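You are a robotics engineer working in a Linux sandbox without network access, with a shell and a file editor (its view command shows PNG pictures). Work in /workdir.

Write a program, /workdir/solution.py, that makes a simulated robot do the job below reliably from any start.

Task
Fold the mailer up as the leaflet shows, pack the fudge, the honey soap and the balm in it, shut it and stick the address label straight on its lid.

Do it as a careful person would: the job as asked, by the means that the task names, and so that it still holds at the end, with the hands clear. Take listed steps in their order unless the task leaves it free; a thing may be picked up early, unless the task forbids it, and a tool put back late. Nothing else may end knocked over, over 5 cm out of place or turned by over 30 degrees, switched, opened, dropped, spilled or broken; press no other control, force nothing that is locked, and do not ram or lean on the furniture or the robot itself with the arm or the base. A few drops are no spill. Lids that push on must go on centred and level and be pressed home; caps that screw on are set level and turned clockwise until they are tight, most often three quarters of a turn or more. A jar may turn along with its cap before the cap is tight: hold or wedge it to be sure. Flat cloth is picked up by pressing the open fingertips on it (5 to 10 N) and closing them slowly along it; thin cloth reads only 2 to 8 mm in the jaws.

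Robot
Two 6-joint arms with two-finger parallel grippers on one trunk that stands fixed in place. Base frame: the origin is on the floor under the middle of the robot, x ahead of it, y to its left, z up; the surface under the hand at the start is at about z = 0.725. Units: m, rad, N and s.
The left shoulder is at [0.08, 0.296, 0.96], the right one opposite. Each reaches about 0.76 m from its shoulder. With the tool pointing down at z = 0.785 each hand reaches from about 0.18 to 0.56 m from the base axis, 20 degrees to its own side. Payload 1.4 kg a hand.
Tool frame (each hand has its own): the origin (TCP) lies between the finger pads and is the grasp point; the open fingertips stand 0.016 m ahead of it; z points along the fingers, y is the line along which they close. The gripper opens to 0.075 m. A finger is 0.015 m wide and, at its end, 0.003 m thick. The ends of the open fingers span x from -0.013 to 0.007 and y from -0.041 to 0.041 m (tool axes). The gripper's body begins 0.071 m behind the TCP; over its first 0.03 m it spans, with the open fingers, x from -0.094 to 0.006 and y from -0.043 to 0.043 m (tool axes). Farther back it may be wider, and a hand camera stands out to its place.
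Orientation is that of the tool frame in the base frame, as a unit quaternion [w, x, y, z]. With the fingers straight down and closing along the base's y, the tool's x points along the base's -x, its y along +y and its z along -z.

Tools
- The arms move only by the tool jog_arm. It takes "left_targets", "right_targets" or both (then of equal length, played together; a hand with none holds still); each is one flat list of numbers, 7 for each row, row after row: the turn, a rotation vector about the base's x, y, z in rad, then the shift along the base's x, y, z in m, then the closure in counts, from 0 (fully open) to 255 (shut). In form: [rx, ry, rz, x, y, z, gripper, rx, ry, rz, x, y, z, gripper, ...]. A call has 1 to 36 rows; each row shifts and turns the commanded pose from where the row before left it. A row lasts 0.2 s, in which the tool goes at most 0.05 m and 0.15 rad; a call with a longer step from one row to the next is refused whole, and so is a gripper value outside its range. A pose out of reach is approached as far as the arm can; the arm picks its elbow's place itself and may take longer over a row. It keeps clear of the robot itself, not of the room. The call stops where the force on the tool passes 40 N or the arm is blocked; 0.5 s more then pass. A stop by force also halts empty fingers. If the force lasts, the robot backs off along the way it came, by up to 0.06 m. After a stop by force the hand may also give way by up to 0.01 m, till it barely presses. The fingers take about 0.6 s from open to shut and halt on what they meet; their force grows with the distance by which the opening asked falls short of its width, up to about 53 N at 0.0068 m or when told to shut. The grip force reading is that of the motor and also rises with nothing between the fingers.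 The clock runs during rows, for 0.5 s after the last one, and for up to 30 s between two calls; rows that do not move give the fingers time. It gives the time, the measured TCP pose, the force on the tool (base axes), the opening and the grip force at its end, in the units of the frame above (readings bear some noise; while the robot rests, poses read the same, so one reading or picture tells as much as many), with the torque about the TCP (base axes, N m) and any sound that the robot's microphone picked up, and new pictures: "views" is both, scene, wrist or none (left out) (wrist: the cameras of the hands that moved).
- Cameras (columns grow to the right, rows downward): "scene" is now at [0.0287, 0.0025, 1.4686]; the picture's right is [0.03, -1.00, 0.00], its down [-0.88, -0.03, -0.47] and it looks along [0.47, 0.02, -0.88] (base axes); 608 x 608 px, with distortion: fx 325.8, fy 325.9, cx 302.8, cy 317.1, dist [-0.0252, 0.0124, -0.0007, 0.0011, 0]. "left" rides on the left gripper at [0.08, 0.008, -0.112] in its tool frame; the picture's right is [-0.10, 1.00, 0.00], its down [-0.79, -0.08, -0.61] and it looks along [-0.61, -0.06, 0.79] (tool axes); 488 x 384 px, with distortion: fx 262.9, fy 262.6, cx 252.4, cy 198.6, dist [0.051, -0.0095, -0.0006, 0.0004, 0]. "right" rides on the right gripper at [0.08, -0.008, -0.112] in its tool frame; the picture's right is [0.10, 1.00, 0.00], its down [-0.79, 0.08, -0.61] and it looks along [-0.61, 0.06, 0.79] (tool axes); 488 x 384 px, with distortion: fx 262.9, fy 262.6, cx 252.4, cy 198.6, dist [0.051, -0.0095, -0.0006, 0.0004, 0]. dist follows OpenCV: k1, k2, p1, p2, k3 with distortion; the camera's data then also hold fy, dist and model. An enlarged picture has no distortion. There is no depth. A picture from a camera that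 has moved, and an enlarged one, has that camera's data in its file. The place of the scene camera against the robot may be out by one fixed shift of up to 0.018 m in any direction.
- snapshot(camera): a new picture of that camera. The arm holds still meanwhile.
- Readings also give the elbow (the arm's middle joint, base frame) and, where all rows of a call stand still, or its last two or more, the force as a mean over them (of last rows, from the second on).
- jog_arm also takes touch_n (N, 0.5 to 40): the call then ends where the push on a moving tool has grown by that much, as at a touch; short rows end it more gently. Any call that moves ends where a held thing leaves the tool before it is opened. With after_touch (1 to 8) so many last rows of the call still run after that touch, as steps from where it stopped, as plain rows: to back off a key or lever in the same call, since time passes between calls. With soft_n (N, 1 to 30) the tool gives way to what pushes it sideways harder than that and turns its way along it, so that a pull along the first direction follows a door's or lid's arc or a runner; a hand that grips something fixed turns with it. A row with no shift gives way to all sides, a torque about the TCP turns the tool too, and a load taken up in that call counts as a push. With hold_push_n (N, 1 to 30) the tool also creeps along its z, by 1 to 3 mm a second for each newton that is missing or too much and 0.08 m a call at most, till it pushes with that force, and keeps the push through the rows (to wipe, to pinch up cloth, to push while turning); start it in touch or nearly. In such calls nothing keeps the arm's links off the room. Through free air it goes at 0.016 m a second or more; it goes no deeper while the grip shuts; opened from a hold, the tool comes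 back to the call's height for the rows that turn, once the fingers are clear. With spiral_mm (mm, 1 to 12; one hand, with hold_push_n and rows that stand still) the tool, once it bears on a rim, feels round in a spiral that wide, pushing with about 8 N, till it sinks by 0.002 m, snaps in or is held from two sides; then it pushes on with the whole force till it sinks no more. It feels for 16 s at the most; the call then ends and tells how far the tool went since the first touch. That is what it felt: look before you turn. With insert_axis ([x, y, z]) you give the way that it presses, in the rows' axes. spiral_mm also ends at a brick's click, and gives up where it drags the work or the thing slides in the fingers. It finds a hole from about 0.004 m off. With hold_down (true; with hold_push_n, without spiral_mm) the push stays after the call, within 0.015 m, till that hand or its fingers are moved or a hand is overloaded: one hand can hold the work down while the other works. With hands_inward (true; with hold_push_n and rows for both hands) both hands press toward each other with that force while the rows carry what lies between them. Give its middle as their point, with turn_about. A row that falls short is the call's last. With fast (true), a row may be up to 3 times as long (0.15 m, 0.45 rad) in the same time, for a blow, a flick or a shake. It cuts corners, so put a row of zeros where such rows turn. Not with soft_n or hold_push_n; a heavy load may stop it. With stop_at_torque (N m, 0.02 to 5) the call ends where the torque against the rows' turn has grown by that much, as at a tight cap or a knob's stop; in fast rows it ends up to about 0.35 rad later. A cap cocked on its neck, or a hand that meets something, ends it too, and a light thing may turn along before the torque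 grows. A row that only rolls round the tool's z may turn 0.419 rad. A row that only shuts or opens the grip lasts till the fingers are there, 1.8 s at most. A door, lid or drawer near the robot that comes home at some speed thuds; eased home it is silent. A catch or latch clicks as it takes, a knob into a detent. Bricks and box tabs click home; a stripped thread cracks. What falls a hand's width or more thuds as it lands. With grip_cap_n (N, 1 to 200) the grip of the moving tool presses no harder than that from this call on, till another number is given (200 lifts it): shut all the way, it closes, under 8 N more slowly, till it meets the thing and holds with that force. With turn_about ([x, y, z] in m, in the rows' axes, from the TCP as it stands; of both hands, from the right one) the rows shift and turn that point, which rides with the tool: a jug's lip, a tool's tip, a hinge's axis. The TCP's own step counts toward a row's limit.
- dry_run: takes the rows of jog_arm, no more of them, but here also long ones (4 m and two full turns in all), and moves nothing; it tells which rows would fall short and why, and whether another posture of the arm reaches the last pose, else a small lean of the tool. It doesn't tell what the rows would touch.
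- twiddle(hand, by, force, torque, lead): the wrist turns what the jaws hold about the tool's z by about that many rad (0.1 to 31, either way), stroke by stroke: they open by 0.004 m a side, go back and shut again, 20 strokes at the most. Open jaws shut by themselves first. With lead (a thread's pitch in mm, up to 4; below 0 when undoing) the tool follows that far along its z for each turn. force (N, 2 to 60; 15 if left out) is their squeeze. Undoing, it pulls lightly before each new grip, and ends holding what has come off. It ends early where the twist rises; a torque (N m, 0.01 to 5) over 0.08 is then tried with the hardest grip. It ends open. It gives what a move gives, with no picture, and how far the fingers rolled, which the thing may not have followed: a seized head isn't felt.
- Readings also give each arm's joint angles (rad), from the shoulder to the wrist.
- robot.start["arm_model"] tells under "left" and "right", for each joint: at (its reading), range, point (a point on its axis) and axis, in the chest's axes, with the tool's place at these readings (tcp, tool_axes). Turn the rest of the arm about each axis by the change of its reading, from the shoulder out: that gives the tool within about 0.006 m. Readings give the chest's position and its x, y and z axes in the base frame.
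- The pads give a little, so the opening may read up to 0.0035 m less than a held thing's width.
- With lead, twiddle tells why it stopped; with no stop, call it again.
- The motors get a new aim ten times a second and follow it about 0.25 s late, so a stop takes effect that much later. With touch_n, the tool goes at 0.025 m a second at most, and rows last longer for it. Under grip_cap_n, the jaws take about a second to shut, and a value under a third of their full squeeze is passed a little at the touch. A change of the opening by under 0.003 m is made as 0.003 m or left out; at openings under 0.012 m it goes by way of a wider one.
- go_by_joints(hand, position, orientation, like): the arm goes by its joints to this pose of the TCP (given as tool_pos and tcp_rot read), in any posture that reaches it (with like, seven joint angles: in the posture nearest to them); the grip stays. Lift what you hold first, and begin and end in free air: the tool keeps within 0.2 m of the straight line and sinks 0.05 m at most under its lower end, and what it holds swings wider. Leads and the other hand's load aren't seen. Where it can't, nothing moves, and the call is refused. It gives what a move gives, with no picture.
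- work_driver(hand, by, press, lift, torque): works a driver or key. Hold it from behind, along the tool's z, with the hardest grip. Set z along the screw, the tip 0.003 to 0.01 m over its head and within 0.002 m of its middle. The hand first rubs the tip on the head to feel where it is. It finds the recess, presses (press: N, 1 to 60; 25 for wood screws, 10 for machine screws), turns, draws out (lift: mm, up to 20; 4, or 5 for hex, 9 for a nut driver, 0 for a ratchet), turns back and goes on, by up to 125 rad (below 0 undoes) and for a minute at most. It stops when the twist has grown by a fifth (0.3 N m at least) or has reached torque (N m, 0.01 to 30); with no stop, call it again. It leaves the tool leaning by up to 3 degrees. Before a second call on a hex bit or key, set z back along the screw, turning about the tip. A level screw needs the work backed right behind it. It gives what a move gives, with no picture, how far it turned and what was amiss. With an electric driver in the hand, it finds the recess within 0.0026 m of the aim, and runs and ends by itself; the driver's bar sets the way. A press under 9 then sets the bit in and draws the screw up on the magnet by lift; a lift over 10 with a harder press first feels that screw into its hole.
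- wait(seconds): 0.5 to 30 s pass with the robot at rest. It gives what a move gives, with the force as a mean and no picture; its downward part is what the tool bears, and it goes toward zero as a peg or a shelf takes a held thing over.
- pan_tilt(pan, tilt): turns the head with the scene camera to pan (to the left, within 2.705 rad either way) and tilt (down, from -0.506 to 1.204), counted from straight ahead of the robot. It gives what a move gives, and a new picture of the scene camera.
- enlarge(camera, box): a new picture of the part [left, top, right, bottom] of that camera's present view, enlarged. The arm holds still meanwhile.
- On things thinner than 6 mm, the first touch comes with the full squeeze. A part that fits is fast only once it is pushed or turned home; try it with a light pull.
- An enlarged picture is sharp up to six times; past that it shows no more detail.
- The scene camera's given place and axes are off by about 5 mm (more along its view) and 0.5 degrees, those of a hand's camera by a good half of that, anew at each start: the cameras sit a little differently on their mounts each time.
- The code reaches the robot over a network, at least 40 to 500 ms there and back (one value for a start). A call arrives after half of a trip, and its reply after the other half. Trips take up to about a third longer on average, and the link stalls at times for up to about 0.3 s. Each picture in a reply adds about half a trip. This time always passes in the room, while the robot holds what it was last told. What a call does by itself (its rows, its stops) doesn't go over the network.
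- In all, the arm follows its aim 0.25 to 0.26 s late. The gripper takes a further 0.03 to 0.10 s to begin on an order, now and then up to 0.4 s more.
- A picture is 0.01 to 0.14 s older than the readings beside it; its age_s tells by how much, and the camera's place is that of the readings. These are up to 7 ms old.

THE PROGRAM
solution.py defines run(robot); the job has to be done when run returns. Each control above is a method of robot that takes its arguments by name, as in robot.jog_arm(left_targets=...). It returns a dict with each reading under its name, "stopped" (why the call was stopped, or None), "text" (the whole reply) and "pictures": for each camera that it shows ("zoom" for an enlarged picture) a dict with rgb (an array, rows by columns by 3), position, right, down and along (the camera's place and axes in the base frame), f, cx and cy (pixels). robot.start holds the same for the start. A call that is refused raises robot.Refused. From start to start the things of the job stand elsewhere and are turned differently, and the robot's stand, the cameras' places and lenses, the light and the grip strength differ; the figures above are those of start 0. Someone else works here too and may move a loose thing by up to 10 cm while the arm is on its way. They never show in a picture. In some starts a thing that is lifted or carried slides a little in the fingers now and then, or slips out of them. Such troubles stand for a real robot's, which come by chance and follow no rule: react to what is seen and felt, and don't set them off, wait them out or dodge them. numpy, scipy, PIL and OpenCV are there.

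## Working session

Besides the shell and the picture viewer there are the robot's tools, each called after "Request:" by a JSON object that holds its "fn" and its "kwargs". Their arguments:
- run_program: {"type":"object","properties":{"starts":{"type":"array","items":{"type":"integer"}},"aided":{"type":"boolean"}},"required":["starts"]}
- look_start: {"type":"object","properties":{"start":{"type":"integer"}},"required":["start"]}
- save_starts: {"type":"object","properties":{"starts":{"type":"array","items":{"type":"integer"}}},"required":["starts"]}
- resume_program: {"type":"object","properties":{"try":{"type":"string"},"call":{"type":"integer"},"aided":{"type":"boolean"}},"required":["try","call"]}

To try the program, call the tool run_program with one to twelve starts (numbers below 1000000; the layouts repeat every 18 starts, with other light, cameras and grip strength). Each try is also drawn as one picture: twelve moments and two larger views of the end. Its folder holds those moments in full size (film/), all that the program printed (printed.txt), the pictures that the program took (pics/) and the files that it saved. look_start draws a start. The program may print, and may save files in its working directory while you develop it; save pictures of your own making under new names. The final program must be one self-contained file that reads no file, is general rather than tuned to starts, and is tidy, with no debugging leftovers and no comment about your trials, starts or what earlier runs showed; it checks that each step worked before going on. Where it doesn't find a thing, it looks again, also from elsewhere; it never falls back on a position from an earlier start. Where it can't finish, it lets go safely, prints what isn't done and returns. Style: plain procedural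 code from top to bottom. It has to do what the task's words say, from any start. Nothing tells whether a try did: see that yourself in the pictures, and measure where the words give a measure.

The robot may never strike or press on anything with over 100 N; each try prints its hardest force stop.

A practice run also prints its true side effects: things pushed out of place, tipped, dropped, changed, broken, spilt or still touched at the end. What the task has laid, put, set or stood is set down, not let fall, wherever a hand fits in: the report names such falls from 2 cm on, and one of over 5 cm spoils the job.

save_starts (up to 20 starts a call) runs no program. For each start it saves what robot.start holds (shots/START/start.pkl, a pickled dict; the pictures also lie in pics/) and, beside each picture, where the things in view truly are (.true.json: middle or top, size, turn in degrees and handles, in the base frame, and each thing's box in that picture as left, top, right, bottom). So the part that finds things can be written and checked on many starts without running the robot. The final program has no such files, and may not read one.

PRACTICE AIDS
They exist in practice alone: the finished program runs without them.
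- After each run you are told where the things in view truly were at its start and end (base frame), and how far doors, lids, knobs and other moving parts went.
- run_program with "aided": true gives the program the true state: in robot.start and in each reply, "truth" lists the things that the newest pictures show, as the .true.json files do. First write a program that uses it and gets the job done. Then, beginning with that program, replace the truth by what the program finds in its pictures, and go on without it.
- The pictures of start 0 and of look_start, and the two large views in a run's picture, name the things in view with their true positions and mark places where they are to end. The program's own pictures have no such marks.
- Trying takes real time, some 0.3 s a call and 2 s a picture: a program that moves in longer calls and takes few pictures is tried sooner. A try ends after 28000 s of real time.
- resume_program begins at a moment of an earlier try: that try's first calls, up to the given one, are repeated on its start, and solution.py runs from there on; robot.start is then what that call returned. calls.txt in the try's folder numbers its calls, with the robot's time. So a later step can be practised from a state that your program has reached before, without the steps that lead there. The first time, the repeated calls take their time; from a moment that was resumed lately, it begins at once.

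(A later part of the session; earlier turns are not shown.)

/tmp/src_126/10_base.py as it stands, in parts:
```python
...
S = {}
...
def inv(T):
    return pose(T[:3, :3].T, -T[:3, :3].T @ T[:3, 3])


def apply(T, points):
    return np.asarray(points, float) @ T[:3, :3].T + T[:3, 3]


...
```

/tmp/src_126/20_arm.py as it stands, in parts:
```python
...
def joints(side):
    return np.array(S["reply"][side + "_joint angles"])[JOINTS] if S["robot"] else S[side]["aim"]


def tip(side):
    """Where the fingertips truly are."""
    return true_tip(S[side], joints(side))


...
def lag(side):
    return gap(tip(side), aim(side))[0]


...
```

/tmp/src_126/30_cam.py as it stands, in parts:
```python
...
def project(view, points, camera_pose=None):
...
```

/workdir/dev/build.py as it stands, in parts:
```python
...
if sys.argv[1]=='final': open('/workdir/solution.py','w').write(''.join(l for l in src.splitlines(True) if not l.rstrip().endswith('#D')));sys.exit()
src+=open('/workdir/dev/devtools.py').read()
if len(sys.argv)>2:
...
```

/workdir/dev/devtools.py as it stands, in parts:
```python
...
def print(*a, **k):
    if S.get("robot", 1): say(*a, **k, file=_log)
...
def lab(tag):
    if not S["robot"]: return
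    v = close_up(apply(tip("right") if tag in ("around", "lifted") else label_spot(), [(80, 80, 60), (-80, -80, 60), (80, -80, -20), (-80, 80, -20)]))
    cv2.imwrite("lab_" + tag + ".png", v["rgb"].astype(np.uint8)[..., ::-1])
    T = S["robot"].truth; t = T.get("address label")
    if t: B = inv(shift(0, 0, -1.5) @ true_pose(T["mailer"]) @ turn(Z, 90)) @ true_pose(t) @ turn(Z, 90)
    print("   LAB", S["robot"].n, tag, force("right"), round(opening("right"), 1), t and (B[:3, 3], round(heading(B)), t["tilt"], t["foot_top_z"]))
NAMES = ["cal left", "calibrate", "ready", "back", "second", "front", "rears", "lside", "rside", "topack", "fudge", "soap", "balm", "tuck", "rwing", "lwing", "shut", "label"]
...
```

View /workdir/pics/m.png

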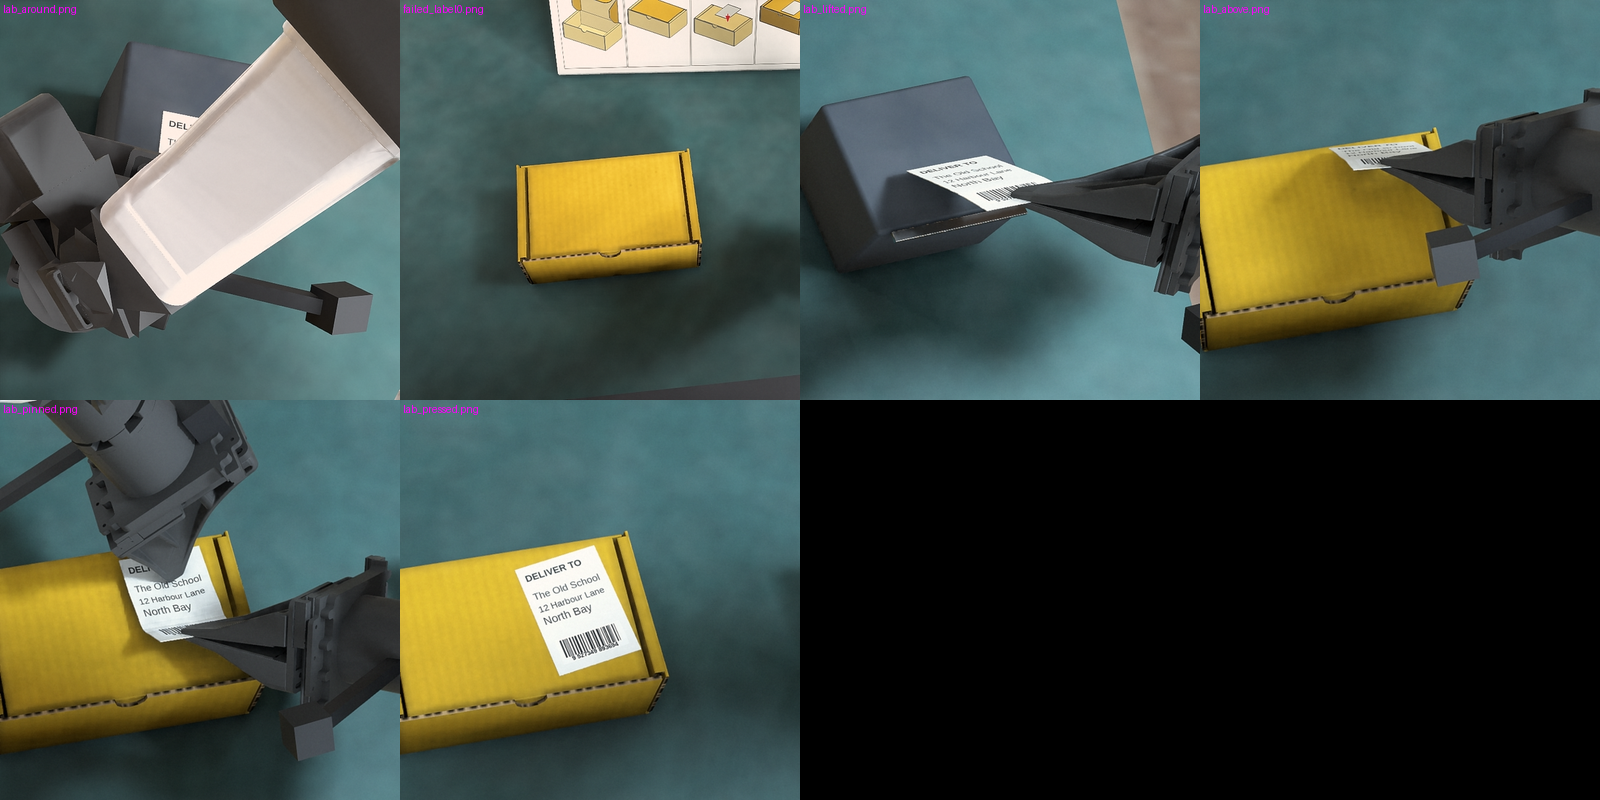

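```bash
cd /workdir && cat > dev/lab.sh <<'E'
#!/bin/bash
for r in "$@"; do for d in runs/${r}*; do f=$d/log.txt; grep -q "LAB.*above" $f || continue
echo "$(basename $d) $(grep 'hover label' $f | tail -1 | sed 's/.*\] [0-9.]* //') | $(grep -E 'LAB.*(above|pressed)|slide' $f | sed -E 's/.*LAB [0-9]+ (.).*array\(\[(.*)\]\), (-?[0-9]+), (-?[0-9]+),.*/\1[\2] \3 t\4/; s/ through.*//; s/slide/s/' | tr -s ' \n,' ' ')"; done; done
E
chmod +x dev/lab.sh; dev/lab.sh 121 122 123 129 130 | cut -c1-220
```

```text
121_start33 (30, 1) 45 35 |  s 0.53 [ 2.3 -11.6] -6.0 a[ 12.2 -39.8 100.5] -6 t41 s 0.51 [-4.6 0. ] 0.0 a[ 10.6 -28.5 99.5] -1 t41 p[ 1.7 -27.4 64.5] -1 t2 
122_start19 (-15, -1) 15 25 |  s 0.68 [-2.4 -2.6] -0.0 a[ 3.2 -23.1 97.5] 1 t32 s 0.68 [0.6 0.6] -0.0 a[ 5.3 -19.2 97.5] 1 t32 p[ -0.8 -22. 64.5] 1 t2 
123_start21 (-15, -1) 40 25 |  s 0.66 [ 0.6 -2. ] 0.9 a[ 7.4 -21.9 95.5] 1 t32 s 0.64 [4. 1.6] -0.0 a[ 9.3 -17.8 94.5] 0 t31 p[ 2.4 -21. 64.5] 0 t2 
123_start25 (15, 1) 15 30 |  s 0.64 [-3. -0.6] 0.6 a[ 8.5 -21.6 96.5] 0 t37 s 0.69 [ 8.8 -0.6] -0.6 a[ 10.6 -20.8 99.5] -1 t36 p[ 1.6 -20.2 65.5] 0 t2 
123_start26 (15, -1) 20 35 |  s 0.64 [ 6.4 -4. ] -0.0 a[ 10.7 -23.3 103.5] 0 t41 s 0.62 [ 1.4 -1.4] -0.6 a[ 11.4 -20.3 100.5] 0 t41 p[ 4. -14.8 64.5] 1 t2 
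123_start29 (15, -1) 20 35 |  s 0.6 [1.2 1.6] 1.5 a[ 8.3 -19.9 104.5] 1 t41 s 0.59 [ 7.4 -0.8] -0.0 a[ 10.4 -22.8 104.5] -1 t41 p[ 1.4 -23. 64.5] 0 t2 
123_start31 (-30, -1) 15 45 |  s 0.23 [-31.3 -28.7] -8.1 a[ 67.2 -375.9 75.5] 16 t0 s 0.23 [-35.5 -26.1] -8.1 a[ 67.2 -375.9 75.5] 16 t0 p[ 67.2 -375.9 75.5] 16 t0 s 0.14 [-46.2 -26.4] -9.3 a[ 67.2 -375.9 75.5] 16 t0 s 0
129_start20 (-15, -1) 45 40 |  s 0.19 [35.6 2. ] 9.0 a[ 13.2 -23.3 105.5] 0 t46 s 0.09 [44.8 6.5] -13.5 a[ 15.1 -21.2 102.5] 0 t46 p[ 3.2 -22.9 65.5] 0 t2 
129_start32 (0, -1) 15 35 |  s 0.52 [-7. 0.6] 0.0 a[ 9.2 -17.4 105.5] 0 t41 s 0.5 [-14. -1.] -0.6 a[ 8.4 -20.5 102.5] 0 t41 p[ 1.3 -19. 64.5] 1 t2 
129_start35 (15, 1) 40 25 |  s 0.72 [ 3.9 -8.7] -4.5 a[ 8.7 -33.7 94.5] -5 t32 s 0.71 [7.4 1. ] -0.0 a[ 9.4 -23.7 96.5] -1 t31 p[ 4.3 -24.4 64.5] -1 t2 
129_start45 (15, -1) 40 35 |  s 0.57 [ 5.6 -1.9] -0.9 a[ 12.8 -21.6 101.5] 0 t41 s 0.6 [5. 1.4] 0.0 a[ 12.7 -18.6 100.5] 0 t41 p[ 3.8 -21.9 65.5] 1 t2 
129_start48 (30, 1) 25 40 |  s 0.43 [19.6 -8.9] 1.5 a[ 13.3 -33.7 105.5] -1 t45 s 0.41 [16.4 -0.6] -0.0 a[ 12.7 -24.7 104.5] -2 t46 p[ -0.3 -25. 64.5] -2 t2 
130_start36 (-15, -1) 15 35 |  s 0.65 [7.6 0.6] 0.9 a[ 11.7 -18.2 103.5] 0 t41 s 0.4 [22.4 -1. ] -0.9 a[ 10.6 -20.2 102.5] 0 t41 p[ 1.7 -20. 65.5] 0 t2 
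130_start37 (-15, -1) 15 35 |  s 0.5 [ 7.4 -3.6] -0.0 a[ 10.2 -23.5 104.5] 0 t41 s 0.52 [3.6 1.6] -0.0 a[ 10.9 -17.5 101.5] 0 t41 p[ 1. -20. 64.5] 0 t2 
130_start38 (-15, -1) 45 40 |  s 0.05 [25.6 8.9] -9.0 a[ 16.4 -26.2 102.5] 0 t46 s 0.04 [6.6 9.4] -0.6 a[ 15.3 -25.2 101.5] 1 t45 p[ 4.8 -23.8 64.5] 0 t2 
130_start39 (-15, -1) 40 30 |  s 0.4 [ 0.6 -2.6] 0.3 a[ 8.2 -22.6 99.5] 0 t37 s 0.43 [5. 1.] -0.0 a[ 9. -19.6 100.5] -1 t37 p[ 2.2 -21.9 64.5] -1 t2 
130_start40 (15, -1) 15 35 |  s 0.66 [ 9.7 -0.9] 0.9 a[ 11.7 -19.6 104.5] 1 t41 s 0.47 [-2. 1.4] 0.6 a[ 12.6 -17.6 104.5] 0 t41 p[ 1.7 -21. 64.5] 0 t2 
130_start42 (15, -1) 35 30 |  s 0.55 [-6.8 0. ] -0.6 a[ 9.7 -19.2 97.5] 0 t37 s 0.67 [ 4. -2.] -0.6 a[ 10.9 -21.1 95.5] 0 t36 p[ 4.8 -16.6 64.5] 1 t2 
130_start43 (15, 1) 15 30 |  s 0.63 [-6.8 -2.6] -0.0 a[ 4.8 -23.3 99.5] 1 t36 s 0.63 [ 1.4 -1.4] -0.0 a[ 6.9 -21.4 100.5] 1 t36 p[ 0.1 -18. 65.5] 1 t2 
130_start44 (0, -1) 15 40 |  s 0.33 [32.8 -1.4] -0.0 a[ 14.4 -20.8 107.5] 0 t45 s 0.32 [20. -3.] -0.0 a[ 13.4 -21.8 105.5] 0 t45 p[ 2.4 -22. 64.5] 0 t2 
130_start46 (-15, -1) 15 25 |  s 0.69 [6. 1.6] 0.0 a[ 8.6 -20.2 95.5] 0 t32 s 0.65 [ 0.6 -1. ] 0.6 a[ 7.6 -22.1 93.5] 0 t32 p[ 3.6 -23.1 64.5] 0 t2 
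130_start47 (15, -1) 20 35 |  s 0.64 [1. 0.] 0.6 a[ 10. -18.5 103.5] 0 t41 s 0.65 [ 6.4 -0.6] 0.0 a[ 12. -19.4 102.5] -1 t41 p[ 1. -19. 65.5] 0 t2 
130_start52 (30, 1) 40 45 |  s 0.61 [27.7 -9.6] -3.0 a[ 17.9 -51.3 110.5] -6 t50 s 0.4 [13.2 4.3] -11.1 a[ 17.8 -43.1 108.5] -4 t51 p[ 4. -45. 64.5] 9 t2 
```

```bash
cd /workdir && python - <<'E'
p='dev/devtools.py'; s=open(p).read()
s=s.replace('''    cv2.imwrite("lab_" + tag + ".png", v["rgb"].astype(np.uint8)[..., ::-1])
''','''    im = v["rgb"].astype(np.uint8).copy()
    for q in project(v, apply(tip("right"), [(0, 0, 0), (86, 0, -135), (6, 0, -70)])): cv2.circle(im, tuple(int(c) for c in q), 3, (255, 0, 0), -1)
    cv2.imwrite("lab_" + tag + ".png", im[..., ::-1])
''')
s=s.replace('''    print("   LAB", S''','''    if t and tag in ("around", "lifted", "above"): print("     in hand", apply(inv(tip("right")) @ S["box"], B[:3, 3]), "q", np.degrees(joints("right")), "lag", round(lag("right"), 1))
    print("   LAB", S''')
open(p,'w').write(s)
E
V="(None,1)" python dev/build.py r 130_start52 shut 130_start41 shut
```

```text
resume 130_start52 call 598
resume 130_start41 call 669
```

Request:
{"fn": "resume_program", "kwargs": {"try": "130_start52", "call": 598, "aided": true}}

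```text
start 52: the program ran to its end; ended at 1119 s after 65 calls; force stops 0; side effects: none; picture: runs/131_start52/film.png
truly, at the start (base frame, m): mailer middle [0.351, -0.007, 0.726], turned -115.0 degrees; fudge middle [0.506, 0.279, 0.734], turned 34.0 degrees; mailer inside top [0.355, -0.008, 0.728], turned -115.0 degrees; honey soap middle [0.253, 0.307, 0.734], turned 83.0 degrees; balm middle [0.331, 0.482, 0.734], turned 98.0 degrees; address label middle [0.372, -0.367, 0.8], turned -74.0 degrees; label feeder middle [0.41, -0.356, 0.762], turned -74.0 degrees; mailer left inner wall middle [0.434, 0.169, 0.726], turned to 0.0 degrees (shut 90.0, open 0.0); mailer left wall top middle [0.419, 0.138, 0.726], turned to 0.0 degrees (shut 90.0, open 0.0); mailer left front ear middle [0.322, 0.134, 0.726], turned to -0.0 degrees (shut 90.0, open 0.0); mailer left outer wall middle [0.404, 0.106, 0.726], turned to -0.0 degrees (shut 90.0, open 0.0); mailer left back ear middle [0.478, 0.06, 0.726], turned to 0.0 degrees (shut 90.0, open 0.0); mailer right lid wing middle [0.464, -0.176, 0.726], turned to 0.0 degrees (shut 90.0, open 0.0); mailer right inner wall middle [0.268, -0.182, 0.726], turned to 0.0 degrees (shut 90.0, open 0.0); mailer right back ear middle [0.381, -0.148, 0.726], turned to 0.0 degrees (shut 90.0, open 0.0); mailer right wall top middle [0.283, -0.151, 0.726], turned to 0.0 degrees (shut 90.0, open 0.0)
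truly, at the end (base frame, m): mailer middle [0.366, -0.037, 0.726], turned -76.0 degrees; fudge middle [0.383, -0.085, 0.737], turned 16.0 degrees; balm middle [0.362, 0.011, 0.737], turned -8.0 degrees; address label middle [0.383, -0.081, 0.789], turned -65.0 degrees; label feeder middle [0.41, -0.356, 0.762], turned -74.0 degrees; mailer right wall top middle [0.388, -0.125, 0.79], turned to 90.2 degrees (shut 90.0, open 0.0); mailer right front ear middle [0.357, -0.133, 0.757], turned to 89.5 degrees (shut 90.0, open 0.0); mailer right outer wall middle [0.389, -0.128, 0.758], turned to 89.6 degrees (shut 90.0, open 0.0); mailer right inner wall middle [0.387, -0.121, 0.759], turned to 89.1 degrees (shut 90.0, open 0.0); mailer right lid wing middle [0.387, -0.115, 0.764], turned to 94.9 degrees (shut 90.0, open 0.0)
truly, parts that move: mailer left inner wall turns from 90 (shut) to 0 (open) degrees: 0 at the start, 0 to 115.8 on the way, 92.8 at the end; mailer left wall top turns from 90 (shut) to 0 (open) degrees: 0 at the start, 0 to 96.7 on the way, 86.6 at the end; mailer left front ear turns from 90 (shut) to 0 (open) degrees: -0 at the start, -4.4 to 150.3 on the way, 89.5 at the end; mailer left outer wall turns from 90 (shut) to 0 (open) degrees: -0 at the start, -0 to 90.5 on the way, 89.6 at the end; mailer left back ear turns from 90 (shut) to 0 (open) degrees: 0 at the start, -42.5 to 149.5 on the way, 89.5 at the end; mailer right lid wing turns from 90 (shut) to 0 (open) degrees: 0 at the start, -2.8 to 160 on the way, 94.9 at the end; mailer right inner wall turns from 90 (shut) to 0 (open) degrees: 0 at the start, -0.1 to 109.5 on the way, 89.1 at the end; mailer right back ear turns from 90 (shut) to 0 (open) degrees: 0 at the start, -26.5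 to 149.1 on the way, 89.5 at the end
ALL DONE
```

Request:
{"fn": "resume_program", "kwargs": {"try": "130_start41", "call": 669, "aided": true}}

```text
start 41: the program ran to its end; ended at 1290 s after 58 calls; force stops 0; side effects: none; picture: runs/132_start41/film.png
truly, at the start (base frame, m): mailer middle [0.306, -0.028, 0.726], turned -120.0 degrees; fudge middle [0.445, 0.267, 0.734], turned 16.0 degrees; mailer inside top [0.309, -0.03, 0.728], turned -120.0 degrees; honey soap middle [0.288, 0.272, 0.734], turned 141.0 degrees; balm middle [0.5, 0.152, 0.734], turned 79.0 degrees; address label middle [0.359, -0.339, 0.8], turned -110.0 degrees; mailer back wall middle [0.382, -0.072, 0.726], turned to -0.0 degrees (shut 90.0, open 0.0); mailer right back ear middle [0.323, -0.171, 0.726], turned to 0.0 degrees (shut 90.0, open 0.0); mailer right outer wall middle [0.243, -0.137, 0.726], turned to -0.0 degrees (shut 90.0, open 0.0); mailer front wall middle [0.23, 0.016, 0.726], turned to 0.0 degrees (shut 90.0, open 0.0); mailer lid middle [0.457, -0.116, 0.726], turned to -0.0 degrees (shut 90.0, open 0.0); mailer right wall top middle [0.226, -0.167, 0.726], turned to 0.0 degrees (shut 90.0, open 0.0); mailer left back ear middle [0.438, 0.028, 0.726], turned to 0.0 degrees (shut 90.0, open 0.0); mailer left outer wall middle [0.368, 0.08, 0.726], turned to -0.0 degrees (shut 90.0, open 0.0); mailer right front ear middle [0.173, -0.084, 0.726], turned to -0.0 degrees (shut 90.0, open 0.0); mailer right lid wing middle [0.404, -0.207, 0.726], turned to 0.0 degrees (shut 90.0, open 0.0)
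truly, at the end (base frame, m): mailer middle [0.385, 0.041, 0.726], turned -90.0 degrees; fudge middle [0.388, -0.008, 0.737], turned 4.0 degrees; mailer inside top [0.389, 0.041, 0.728], turned -90.0 degrees; honey soap middle [0.402, 0.042, 0.737], turned -176.0 degrees; balm middle [0.391, 0.089, 0.737], turned -9.0 degrees; address label middle [0.388, 0.023, 0.79], turned -90.0 degrees; label feeder middle [0.397, -0.353, 0.762], turned -110.0 degrees; mailer left wall top middle [0.385, 0.131, 0.79], turned to 88.6 degrees (shut 90.0, open 0.0); mailer left front ear middle [0.353, 0.131, 0.757], turned to 89.5 degrees (shut 90.0, open 0.0); mailer left outer wall middle [0.385, 0.135, 0.758], turned to 89.6 degrees (shut 90.0, open 0.0); mailer left inner wall middle [0.385, 0.128, 0.759], turned to 90.7 degrees (shut 90.0, open 0.0); mailer left lid wing middle [0.386, 0.122, 0.764], turned to 94.2 degrees (shut 90.0, open 0.0); mailer left back ear middle [0.415, 0.131, 0.756], turned to 89.5 degrees (shut 90.0, open 0.0)
truly, parts that move: mailer back wall turns from 90 (shut) to 0 (open) degrees: -0 at the start, -0.1 to 152.5 on the way, 91 at the end; mailer right back ear turns from 90 (shut) to 0 (open) degrees: 0 at the start, -27.1 to 149.7 on the way, 89.5 at the end; mailer right outer wall turns from 90 (shut) to 0 (open) degrees: -0 at the start, -0.1 to 90.4 on the way, 89.6 at the end; mailer front wall turns from 90 (shut) to 0 (open) degrees: 0 at the start, 0 to 138.6 on the way, 89.4 at the end; mailer lid turns from 90 (shut) to 0 (open) degrees: -0 at the start, -50.7 to 91.4 on the way, 91.3 at the end; mailer right wall top turns from 90 (shut) to 0 (open) degrees: 0 at the start, 0 to 99.5 on the way, 91.7 at the end; mailer left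 back ear turns from 90 (shut) to 0 (open) degrees: 0 at the start, -43.1 to 150.3 on the way, 89.5 at the end; mailer left outer wall turns from 90 (shut) to 0 (open) degrees: -0 at the start, -0 to 90.5 on the way, 89.6 at the end
ALL DONE
```

```bash
cd /workdir && cat src/90_label.py && cat src/95_job.py
```

```text
# ---------------------------------------------------------------- the label

LABEL_WAYS = [(swing, flip) for flip, swings in ((-1, (-30, -15, 0, -45, 15)), (1, (30, 45, 15, 60, 0))) for swing in swings]


def label_spot():
    return S["box"] @ shift(0, -18, HEIGHT)


def pinching(label, way, tilt, bent):
    """The fingers round the label's free end, tilted by one angle while that end is bent up by another."""
    swing, flip = way
    end = apply(turn(Y, bent, (-16, 0, 0)), (-42.5, 0, 0))
    return label @ shift(end) @ turn(Y, tilt) @ shift(12, 0, 0) @ turn(Z, swing) @ turn(X, 90 * flip) @ hand((0, 0, 0), 0, 90)


def lowest_tilt(label, way, obstacles, least):
    """The flattest that the hand can lie at a label, and come and go, clear of the obstacles; infinite where it cannot."""
    def free(T):
        q = posture("right", T)
        return q is not None and ease("right", q) > 4 and room("right", q, 20.0, obstacles) > 15

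    for tilt in range(least, 61, 5):
        if all(free(up(rise, shift(-back * label[:3, 0]) @ pinching(label, way, tilt, 0))) for back, rise in ((0, 0), (30, 0), (35, 60), (0, 55))):
            return tilt
    return np.inf


def tilt_on_lid(way):
    return lowest_tilt(label_spot(), way, cKDTree(S["things"]["feeder"]), 25)


def label_way():
    """The way to hold the label that lets the hand lie flattest at the feeder and over the lid, and its tilt at the feeder."""
    mailer = cKDTree(mailer_points(S["box"], S["angles"]))
    tilts = {way: lowest_tilt(up(75, S["seen"]["label"]), way, mailer, 15) for way in LABEL_WAYS}
    costs = {way: np.hypot(tilt, tilt_on_lid(way)) for way, tilt in tilts.items() if tilt < np.inf}
    expect(min(costs.values(), default=np.inf) < np.inf, "the label is out of reach")
    way = min(costs, key=costs.get)
    if not S["robot"]:
        cramp(90 - costs[way], 40)
    return way, tilts[way]


def take_label():
    """Pinches the end that stands out from the feeder and peels the label off."""
    before = None
    for _ in range(4):
        label, (way, tilt) = up(75, find("label")), label_way()
        width = min(70.0, (18 + 30 * np.sin(np.radians(tilt))) / np.cos(np.radians(tilt)))
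        travel({"right": up(50, shift(-28 * label[:3, 0]) @ pinching(label, way, tilt, 0))}, width)
        view = snapshot("right")
        quality, seen = fit_thing(view, "label", S["seen"]["label"], (2, 1, 0.4))
        print("   hover label", round(quality, 2), (inv(label) @ up(75, seen))[:3, 3], round(gap(label, seen)[1], 1), way, tilt, tilt_on_lid(way)); cv2.imwrite("label_hover.png", view["rgb"][..., ::-1].astype(np.uint8))  #D
        if (quality > 0.45 and max(gap(label, up(75, seen))) < 10) or (quality > 0.15 and before is not None and max(gap(label, before)) < 2):
            break
        before = label
        park("right")
    else:
        raise Failed("the label is not where it was seen")
    G = pinching(label, way, tilt, 0)
    go("right", shift(-28 * label[:3, 0]) @ G, G, speed=60, settle=1)
    lead("right", G, settle=1)
    lab("around")  #D
    go("right", *[(pinching(label, way, tilt, tilt * s), width * (1 - s)) for s in (0.25, 0.5, 0.75, 1)], settle=3, grip_cap_n=200)
    go("right", up(55, pinching(label, way, tilt, tilt)), speed=40, settle=1)
    lab("lifted")  #D
    S["way"] = way


def slide_in_hand(T):
    """How far the held label, which should hang at T, has slid aside and turned in the fingers."""
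    if not S["robot"]:
        return np.eye(4)
    view = close_up(block(T, 85, 60, 0), 8)
    behind = np.float32((view["yellow"] > 0.2) | (colour(view, "teal") > 0.5))
    expect(sample(behind, project(view, block(T, 60, 50, 0))).mean() < 0.8, "the hand holds no label")
    quality, seen = fit_thing(view, "label", T @ shift(0, 0, -75), (7, 4, 2, 1, 0.4))
    aside, angle = (inv(T) @ seen)[1, 3], heading(inv(T) @ seen)
    print("   slide", round(quality, 2), (inv(T) @ seen)[:2, 3], round(angle, 1), "through", sample(behind, project(view, block(T, 60, 50, 0))).mean())  #D
    return shift(0, aside, 0) @ turn(Z, angle) if quality > 0.35 and max(abs(aside), abs(angle)) < 25 else np.eye(4)


def lay_label(way):
    """Lays the label on the lid, far end first. The left hand pins it while the right one lets go."""
    def sloping(slope, height):
        return spot @ shift(42.5, 0, height) @ turn(Y, slope) @ shift(-42.5, 0, 0)

    def holding(slope, height):
        return sloping(slope, height) @ turn(Y, tilt - slope, (-16, 0, 0)) @ grip

    spot, tilt, grip = label_spot(), tilt_on_lid(way), pinching(np.eye(4), way, 0, 0)
    expect(tilt < np.inf, "the lid is out of reach")
    droop = tilt + 7
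    travel({"right": holding(droop, 20)})
    S["way"] = None
    for _ in range(2):
        lead("right", holding(droop, 10), settle=1)
        grip = inv(slide_in_hand(sloping(droop, 10))) @ grip
        lab("above")  #D
    lead("right", holding(droop, 6), settle=1)
    go("right", *[holding(s, 0) for s in np.linspace(droop, 1, 5)], speed=25, settle=1)
    hold("left", spot @ hand((24, 3, 0), -75, 32, -18), 8)
    lab("pinned")  #D
    go("right", 8.0, settle=2)
    go("right", shift(-25 * spot[:3, 0]) @ aim("right"), speed=20, settle=1)
    ease_off("left", rise=20)
    park("left")
    go("right", up(60, shift(-10 * spot[:3, 0]) @ aim("right")))
    park("right")
    lab("left")  #D


def press_label(spot):
    """Dabs the label on all over with both fingertips."""
    for u, v in ((12, 0), (-12, 0), (-12, 20), (12, 20), (12, -20), (-12, -20)):
        dab = spot @ hand((u, v, 0), -90, 15)
        if gap(aim("left"), dab)[0] > 60:
            travel({"left": up(40, dab)})
        go("left", (up(14, dab), 42.0), up(4, dab), settle=1)
        bear_down("left", dab, 10)
        go("left", up(2, tip("left")), up(14, tip("left")), speed=60)
    go("left", up(60, aim("left")))
    park("left")
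    lab("pressed")  #D


def label_on_lid():
    """The label's pose where it is seen on the lid; None where it is not."""
    spot = label_spot()
    quality, T = fit_thing(close_up(corners("lid", S["box"], S["angles"]), 16), "label", up(-75, spot))
    T = up(75, T @ turn(Z, wrap(heading(inv(spot) @ T), 180) - heading(inv(spot) @ T)))
    print("   on lid", round(quality, 2), (inv(spot) @ T)[:2, 3], round(heading(inv(spot) @ T), 1))  #D
    return T if quality > 0.45 and gap(spot, T)[0] < 70 else None


# ---------------------------------------------------------------- the job

def back_wall_steps():
    if S["angles"].get("back", 0) < 25:
        if S["angles"].get("left wing", 0) < 28:
            bend_wing()
        lift_lid()
    else:
        hold_floor()
    raise_back_wall()


def right_ear_steps():
    take_handle("left")
    for wall in ("front", "back"):
        fold_ear("right", wall)
    park("right")
    leave_handle("left")


def left_side_steps():
    take_handle("right")
    for wall in ("front", "back"):
        fold_ear("left", wall)
    straighten_back_wall("left")
    raise_side("left")
    roll_side("left")


def right_side_steps():
    take_side_wall("left", 8)
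    raise_side("right")
    roll_side("right")
    S["firm"] |= {"front", "back"}
    S["angles"].update(front=90.0, back=90.0)


def tray_steps():
    raise_front_wall()
    right_ear_steps()
    left_side_steps()
    right_side_steps()


def tuck_steps():
    take_side_wall("left", 30)
    fold_tuck("right")
    leave_handle("left")


def wing_steps(side):
    take_side_wall(OTHER[side], 30)
    fold_wing(side)
    leave_handle(OTHER[side])


def lid_steps():
    hold_by_rim("left")
    shut_lid("right")


def label_steps():
    lay_label(label_way()[0])
    press_label(label_spot())


def without_goods():
    return {name: points for name, points in S["things"].items() if name not in GOODS}


def arrange(steps, usual, most=np.inf):
    """Takes the mailer to a good place for these steps, and the goods out of their way; not if they would be more cramped there than most."""
    goal = best_place(steps, vec(*usual), things=without_goods())
    strain, busy = rehearse(steps, box=goal, things=without_goods())
    if strain > most:
        return
    if not S["robot"]:
        S["box"] = goal
        return mind(goal)
    way = np.vstack([mailer_points(blend(S["box"], goal, s), S["angles"]) for s in (0.25, 0.5, 0.75)])
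    S["busy"] = np.vstack([np.c_[way, np.full(len(way), 10.0)], *busy])
    loose = sorted(set(GOODS) - S["inside"], key=lambda name: -S["seen"][name][1, 3])
    view = snapshot("scene") if loose else None
    for name in loose:
        if name not in S["things"] or (fit_thing(view, name, S["seen"][name], (2,))[0] < 0.4 and spot_thing(view, name) is not None):
            find(name)
    for name in loose:
        if min(out_of_the_way(S["things"][name])) < 12:
            set_aside(name)
    if goal is not S["box"]:
        move_mailer(goal)


def arranged(steps, *usual):
    arrange(steps, usual)
    steps()


def get_ready():
    """Clears the room that the folding will take, drags the flat blank to where it begins, and looks at it anew if that is far off."""
    start = S["box"]
    S["later"] = np.vstack(rehearse(lambda: [step() for _, step in TRAY], things=without_goods(),
                                    angles={"back": 86.0, "lid": -28.0, "left wing": 28.0})[1])
    arrange(back_wall_steps, (315, -14, 3))
    if gap(start, S["box"])[0] > 60:
        for side in SIDES:
            calibrate(side, VIEWS[1::2])


def get_ready_to_pack():
    S["later"] = np.zeros((0, 4))
    arrange(over_tray, (392, 15, 0))


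def fold_wing_of(side):
    arranged(lambda: wing_steps(side), *{"right": (356, 42, 0), "left": (368, -18, 0)}[side])


def shut():
    """Shuts the lid in a place where the label can be laid on it. A wing that has sprung open is folded anew first."""
    for side in SIDES:
        if S["angles"][f"{side} wing"] < 88 and S["angles"]["lid"] < 15:
            fold_wing_of(side)
    arrange(lambda: (lid_steps(), label_steps()), (368, -18, 0))
    lid_steps()


def stick_label():
    spot = label_on_lid() if S["tries"] else None
    if spot is None:
        if not S["way"]:
            if rehearse(label_steps, box=S["box"])[0] > 40:
                arrange(label_steps, (410, 0, 5))
            take_label()
        locate_mailer(lid=3)
        lay_label(S["way"])
    press_label(label_spot() if spot is None else spot)
    locate_mailer(lid=3)
    spot = label_on_lid()
    expect(spot is not None, "the label is not on the lid")
    expect(S["angles"]["lid"] > 83, "the lid has opened")
    far, angle = gap(spot, label_spot())
    if far > 15 or angle > 6:
        print(f"The label sits {far:.0f} mm and {angle:.0f} degrees off its place.")


TRAY = [
    ("place the mailer for folding", lambda: arrange(tray_steps, (385, 11, 0), most=70)),
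    ("raise the front wall", lambda: arranged(raise_front_wall, 385, 11, 0)),
    ("fold the right ears in", lambda: arranged(right_ear_steps, 385, 11, 0)),
    ("fold the left ears and side wall", lambda: arranged(left_side_steps, 395, 11, 0)),
    ("fold the right side wall", lambda: arranged(right_side_steps, 400, 11, 0)),
]
JOB = [
    ("measure the left arm", lambda: calibrate("left", VIEWS)),
    ("measure the right arm", lambda: calibrate("right", VIEWS)),
    ("make room", get_ready),
    ("raise the back wall", lambda: arranged(back_wall_steps, 315, -14, 3)),
    *TRAY,
    ("place the mailer for packing", get_ready_to_pack),
    ("pack the fudge", lambda: pack("fudge")),
    ("pack the honey soap", lambda: pack("soap")),
    ("pack the balm", lambda: pack("balm")),
    ("fold the tuck flap", lambda: arranged(tuck_steps, 392, 12, 0)),
    ("fold the right wing", lambda: fold_wing_of("right")),
    ("fold the left wing", lambda: fold_wing_of("left")),
    ("shut the lid", shut),
    ("stick the label on", stick_label),
]


def take_stock():
    """Finds the mailer again after a step has failed, with any of its loose panels perhaps otherwise than thought."""
    loose = [name for name in ("back", "lid", "front", "tuck", "left wing", "right wing", "left outer", "right outer") if name not in S["firm"]]
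    half_rolled = [{f"{side} outer": 52.0, f"{side} top": 44.0, f"{side} inner": 69.0} for side in SIDES if f"{side} inner" not in S["firm"]]
    locate_mailer(*[{name: angle} for name in loose for angle in (0.1, 40.0, 80.0)], *half_rolled)


def attempt(what, step):
    """Does a step; where it fails, lets go, takes stock and tries again."""
    for S["tries"] in range(4):
        try:
            if S["tries"]:
                retreat()
                take_stock()
                show("stock"); truth()  #D
            return step()
        except Exception as why:
            print(f"Could not {what}: {why}.")
            if not isinstance(why, (Failed, S["robot"].Refused)): say("CRASH", traceback.format_exc()[-600:])  #D
            say("FAILED", what, str(why)[:100]); truth(look=True); photo("failed_" + SHORTS[what] + str(S["tries"]))  #D
    raise Failed(what)


def run(robot):
    undone = list(JOB)
    try:
        begin(robot)
        while undone:
            attempt(*undone[0])
            del undone[0]
        print("The mailer is folded, packed, shut and labelled.")
    except Exception as why:
            retreat()
        print(f"Gave up ({why}). Not done: " + ", ".join(what for what, _ in undone) + ".")
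```

```bash
cd /workdir && ls runs/131_start52 runs/131_start52/* | head -60; cut -c1-260 runs/131_start52/log.txt | tail -50; cat dev/lab.sh
```

```text
runs/131_start52/calls.txt
runs/131_start52/film.png
runs/131_start52/lab_above.png
runs/131_start52/lab_around.png
runs/131_start52/lab_left.png
runs/131_start52/lab_lifted.png
runs/131_start52/lab_pinned.png
runs/131_start52/lab_pressed.png
runs/131_start52/label_hover.png
runs/131_start52/log.txt
runs/131_start52/printed.txt
runs/131_start52/solution.py
runs/131_start52/state_label.pkl

runs/131_start52:
calls.txt
film
film.png
lab_above.png
lab_around.png
lab_left.png
lab_lifted.png
lab_pinned.png
lab_pressed.png
label_hover.png
log.txt
pics
printed.txt
solution.py
state_label.pkl

runs/131_start52/film:
00_0s.png
01_39s.png
02_97s.png
03_141s.png
04_198s.png
05_313s.png
06_439s.png
07_672s.png
08_788s.png
09_923s.png
10_1040s.png
11_1119s.png

runs/131_start52/pics:
655_zoom.json
655_zoom.png
656_scene.json
656_scene.png
657_zoom.json
657_zoom.png
659_right.json
659_right.png
661_scene.json
661_scene.png
662_zoom.json
662_zoom.png
664_right.json
664_right.png
   found label [ 373.3 -370.4] 16 0.83
   hover label 0.79 [-7.2 -2.   7.4] 0.9 (30, 1) 40 45
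   found label [ 373.3 -370.4] 16 0.84
   hover label 0.77 [-7.6 -1.3  7.3] 1.2 (30, 1) 40 45
     in hand [-11.8  28.4  17.5] q [-49.5  39.9 120.8  32.7  36.8   5.7] lag 1.7
   LAB 610 around [0.1 1.1 1.6] 48.6 (array([ -51.6, -302.8,   75.5]), 8, 0, [0.799, 0.801])
     in hand [-20.9  -3.   27.9] q [-48.2  27.6 118.7  45.5  35.7   7.6] lag 1.8
   LAB 613 lifted [ 1.1  0.  -2.6] 0.4 (array([ -52.9, -304.6,  115.5]), 6, 45, [0.81, 0.87])
   look 0.0002 False
   slide 0.59 [ 31.5 -10.9] -3.0 through 0.2
     in hand [-48.8  -2.   11.6] q [ 19.3   7.4 154.8 -35.2  68.1 102.4] lag 2.3
   LAB 618 above [-0.5 -0.1  2.1] 0.4 (array([ 19.4, -54.3, 107.5]), -6, 50, [0.799, 0.864])
   slide 0.4 [17.3  5.6] -12.9 through 0.0
     in hand [-48.6  -1.7  11. ] q [ 19.3  10.1 154.4 -38.   65.2 102.6] lag 2.5
   LAB 621 above [-1.5 -0.7  2.3] 0.4 (array([ 19.7, -45.1, 105.5]), -4, 51, [0.796, 0.863])
   LAB 627 pinned [-0.1  0.3  4.6] 0.4 (array([  8.8, -47.5,  79.5]), 5, 12, [0.788, 0.819])
   LAB 635 left [ 0.3  0.4 -1.2] 8.6 (array([  5.9, -46.8,  64.5]), 11, 2, [0.787, 0.792])
   LAB 659 pressed [-0.1 -0.6 -0.2] 8.6 (array([  5.9, -46.8,  64.5]), 11, 2, [0.787, 0.791])
   look 0.1124 False
   look 0.0 True
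   on lid 0.88 [  5.4 -27.4] 9.9
The label sits 28 mm and 10 degrees off its place.
cpu 5.9 MARK label call 663 t 1117.9
#!/bin/bash
for r in "$@"; do for d in runs/${r}*; do f=$d/log.txt; grep -q "LAB.*above" $f || continue
echo "$(basename $d) $(grep 'hover label' $f | tail -1 | sed 's/.*\] [0-9.]* //') | $(grep -E 'LAB.*(above|pressed)|slide' $f | sed -E 's/.*LAB [0-9]+ (.).*array\(\[(.*)\]\), (-?[0-9]+), (-?[0-9]+),.*/\1[\2] \3 t\4/; s/ through.*//; s/slide/s/' | tr -s ' \n,' ' ')"; done; done
```

```bash
cd /workdir && python dev/m.py 2 700 r=131_start52 lab_around lab_lifted lab_above lab_pinned 2>&1 | tail -2; cat dev/m.py | head -30; grep -n "def lab" -A28 src/*.py | cut -c1-260
```

```text
4 (1400, 1400)
#!/usr/bin/env python3
"""montage: m.py out cols size run pics..."""
import sys,glob
from PIL import Image,ImageDraw
cols=int(sys.argv[1]);size=int(sys.argv[2]);fs=[]
last=sorted(glob.glob('/workdir/runs/*'))[-1]
for a in sys.argv[3:]:
    if a.startswith('r='): last=glob.glob('/workdir/runs/'+a[2:]+'*')[0];continue
    fs+=sorted(glob.glob(a if '/' in a else last+'/pics/'+a+'.png') or glob.glob(last+'/'+a+'.png'))
rows=(len(fs)+cols-1)//cols
ims=[Image.open(f).convert('RGB') for f in fs]
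h=max(int(size*i.height/i.width) for i in ims)
W=Image.new('RGB',(cols*size,rows*h))
for i,(f,im) in enumerate(zip(fs,ims)):
    im=im.resize((size,int(size*im.height/im.width)),Image.LANCZOS);ImageDraw.Draw(im).text((3,3),f.split('/')[-1],fill=(255,0,255))
    W.paste(im,((i%cols)*size,(i//cols)*h))
W.save('/workdir/pics/m.png');print(len(fs),W.size)
src/90_label.py:8:def label_spot():
src/90_label.py-9-    return S["box"] @ shift(0, -18, HEIGHT)
src/90_label.py-10-
src/90_label.py-11-
src/90_label.py-12-def pinching(label, way, tilt, bent):
src/90_label.py-13-    """The fingers round the label's free end, tilted by one angle while that end is bent up by another."""
src/90_label.py-14-    swing, flip = way
src/90_label.py-15-    end = apply(turn(Y, bent, (-16, 0, 0)), (-42.5, 0, 0))
src/90_label.py-16-    return label @ shift(end) @ turn(Y, tilt) @ shift(12, 0, 0) @ turn(Z, swing) @ turn(X, 90 * flip) @ hand((0, 0, 0), 0, 90)
src/90_label.py-17-
src/90_label.py-18-
src/90_label.py-19-def lowest_tilt(label, way, obstacles, least):
src/90_label.py-20-    """The flattest that the hand can lie at a label, and come and go, clear of the obstacles; infinite where it cannot."""
src/90_label.py-21-    def free(T):
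src/90_label.py-22-        q = posture("right", T)
src/90_label.py-23-        return q is not None and ease("right", q) > 4 and room("right", q, 20.0, obstacles) > 15
src/90_label.py-24-
src/90_label.py-25-    for tilt in range(least, 61, 5):
src/90_label.py-26-        if all(free(up(rise, shift(-back * label[:3, 0]) @ pinching(label, way, tilt, 0))) for back, rise in ((0, 0), (30, 0), (35, 60), (0, 55))):
src/90_label.py-27-            return tilt
src/90_label.py-28-    return np.inf
src/90_label.py-29-
src/90_label.py-30-
src/90_label.py-31-def tilt_on_lid(way):
src/90_label.py-32-    return lowest_tilt(label_spot(), way, cKDTree(S["things"]["feeder"]), 25)
src/90_label.py-33-
src/90_label.py-34-
src/90_label.py:35:def label_way():
src/90_label.py-36-    """The way to hold the label that lets the hand lie flattest at the feeder and over the lid, and its tilt at the feeder."""
src/90_label.py-37-    mailer = cKDTree(mailer_points(S["box"], S["angles"]))
src/90_label.py-38-    tilts = {way: lowest_tilt(up(75, S["seen"]["label"]), way, mailer, 15) for way in LABEL_WAYS}
src/90_label.py-39-    costs = {way: np.hypot(tilt, tilt_on_lid(way)) for way, tilt in tilts.items() if tilt < np.inf}
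src/90_label.py-40-    expect(min(costs.values(), default=np.inf) < np.inf, "the label is out of reach")
src/90_label.py-41-    way = min(costs, key=costs.get)
src/90_label.py-42-    if not S["robot"]:
src/90_label.py-43-        cramp(90 - costs[way], 40)
src/90_label.py-44-    return way, tilts[way]
src/90_label.py-45-
src/90_label.py-46-
src/90_label.py-47-def take_label():
src/90_label.py-48-    """Pinches the end that stands out from the feeder and peels the label off."""
src/90_label.py-49-    before = None
src/90_label.py-50-    for _ in range(4):
src/90_label.py-51-        label, (way, tilt) = up(75, find("label")), label_way()
src/90_label.py-52-        width = min(70.0, (18 + 30 * np.sin(np.radians(tilt))) / np.cos(np.radians(tilt)))
src/90_label.py-53-        travel({"right": up(50, shift(-28 * label[:3, 0]) @ pinching(label, way, tilt, 0))}, width)
src/90_label.py-54-        view = snapshot("right")
src/90_label.py-55-        quality, seen = fit_thing(view, "label", S["seen"]["label"], (2, 1, 0.4))
src/90_label.py-56-        print("   hover label", round(quality, 2), (inv(label) @ up(75, seen))[:3, 3], round(gap(label, seen)[1], 1), way, tilt, tilt_on_lid(way)); cv2.imwrite("label_hover.png", view["rgb"][..., ::-1].astype(np.uint8))  #D
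src/90_label.py-57-        if (quality > 0.45 and max(gap(label, up(75, seen))) < 10) or (quality > 0.15 and before is not None and max(gap(label, before)) < 2):
src/90_label.py-58-            break
src/90_label.py-59-        before = label
src/90_label.py-60-        park("right")
src/90_label.py-61-    else:
src/90_label.py-62-        raise Failed("the label is not where it was seen")
src/90_label.py-63-    G = pinching(label, way, tilt, 0)
--
src/90_label.py:130:def label_on_lid():
src/90_label.py-131-    """The label's pose where it is seen on the lid; None where it is not."""
src/90_label.py-132-    spot = label_spot()
src/90_label.py-133-    quality, T = fit_thing(close_up(corners("lid", S["box"], S["angles"]), 16), "label", up(-75, spot))
src/90_label.py-134-    T = up(75, T @ turn(Z, wrap(heading(inv(spot) @ T), 180) - heading(inv(spot) @ T)))
src/90_label.py-135-    print("   on lid", round(quality, 2), (inv(spot) @ T)[:2, 3], round(heading(inv(spot) @ T), 1))  #D
src/90_label.py-136-    return T if quality > 0.45 and gap(spot, T)[0] < 70 else None
--
src/95_job.py:64:def label_steps():
src/95_job.py-65-    lay_label(label_way()[0])
src/95_job.py-66-    press_label(label_spot())
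src/95_job.py-67-
src/95_job.py-68-
src/95_job.py-69-def without_goods():
src/95_job.py-70-    return {name: points for name, points in S["things"].items() if name not in GOODS}
src/95_job.py-71-
src/95_job.py-72-
src/95_job.py-73-def arrange(steps, usual, most=np.inf):
src/95_job.py-74-    """Takes the mailer to a good place for these steps, and the goods out of their way; not if they would be more cramped there than most."""
src/95_job.py-75-    goal = best_place(steps, vec(*usual), things=without_goods())
src/95_job.py-76-    strain, busy = rehearse(steps, box=goal, things=without_goods())
src/95_job.py-77-    if strain > most:
src/95_job.py-78-        return
src/95_job.py-79-    if not S["robot"]:
src/95_job.py-80-        S["box"] = goal
src/95_job.py-81-        return mind(goal)
src/95_job.py-82-    way = np.vstack([mailer_points(blend(S["box"], goal, s), S["angles"]) for s in (0.25, 0.5, 0.75)])
src/95_job.py-83-    S["busy"] = np.vstack([np.c_[way, np.full(len(way), 10.0)], *busy])
src/95_job.py-84-    loose = sorted(set(GOODS) - S["inside"], key=lambda name: -S["seen"][name][1, 3])
src/95_job.py-85-    view = snapshot("scene") if loose else None
src/95_job.py-86-    for name in loose:
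src/95_job.py-87-        if name not in S["things"] or (fit_thing(view, name, S["seen"][name], (2,))[0] < 0.4 and spot_thing(view, name) is not None):
src/95_job.py-88-            find(name)
src/95_job.py-89-    for name in loose:
src/95_job.py-90-        if min(out_of_the_way(S["things"][name])) < 12:
src/95_job.py-91-            set_aside(name)
src/95_job.py-92-    if goal is not S["box"]:
```

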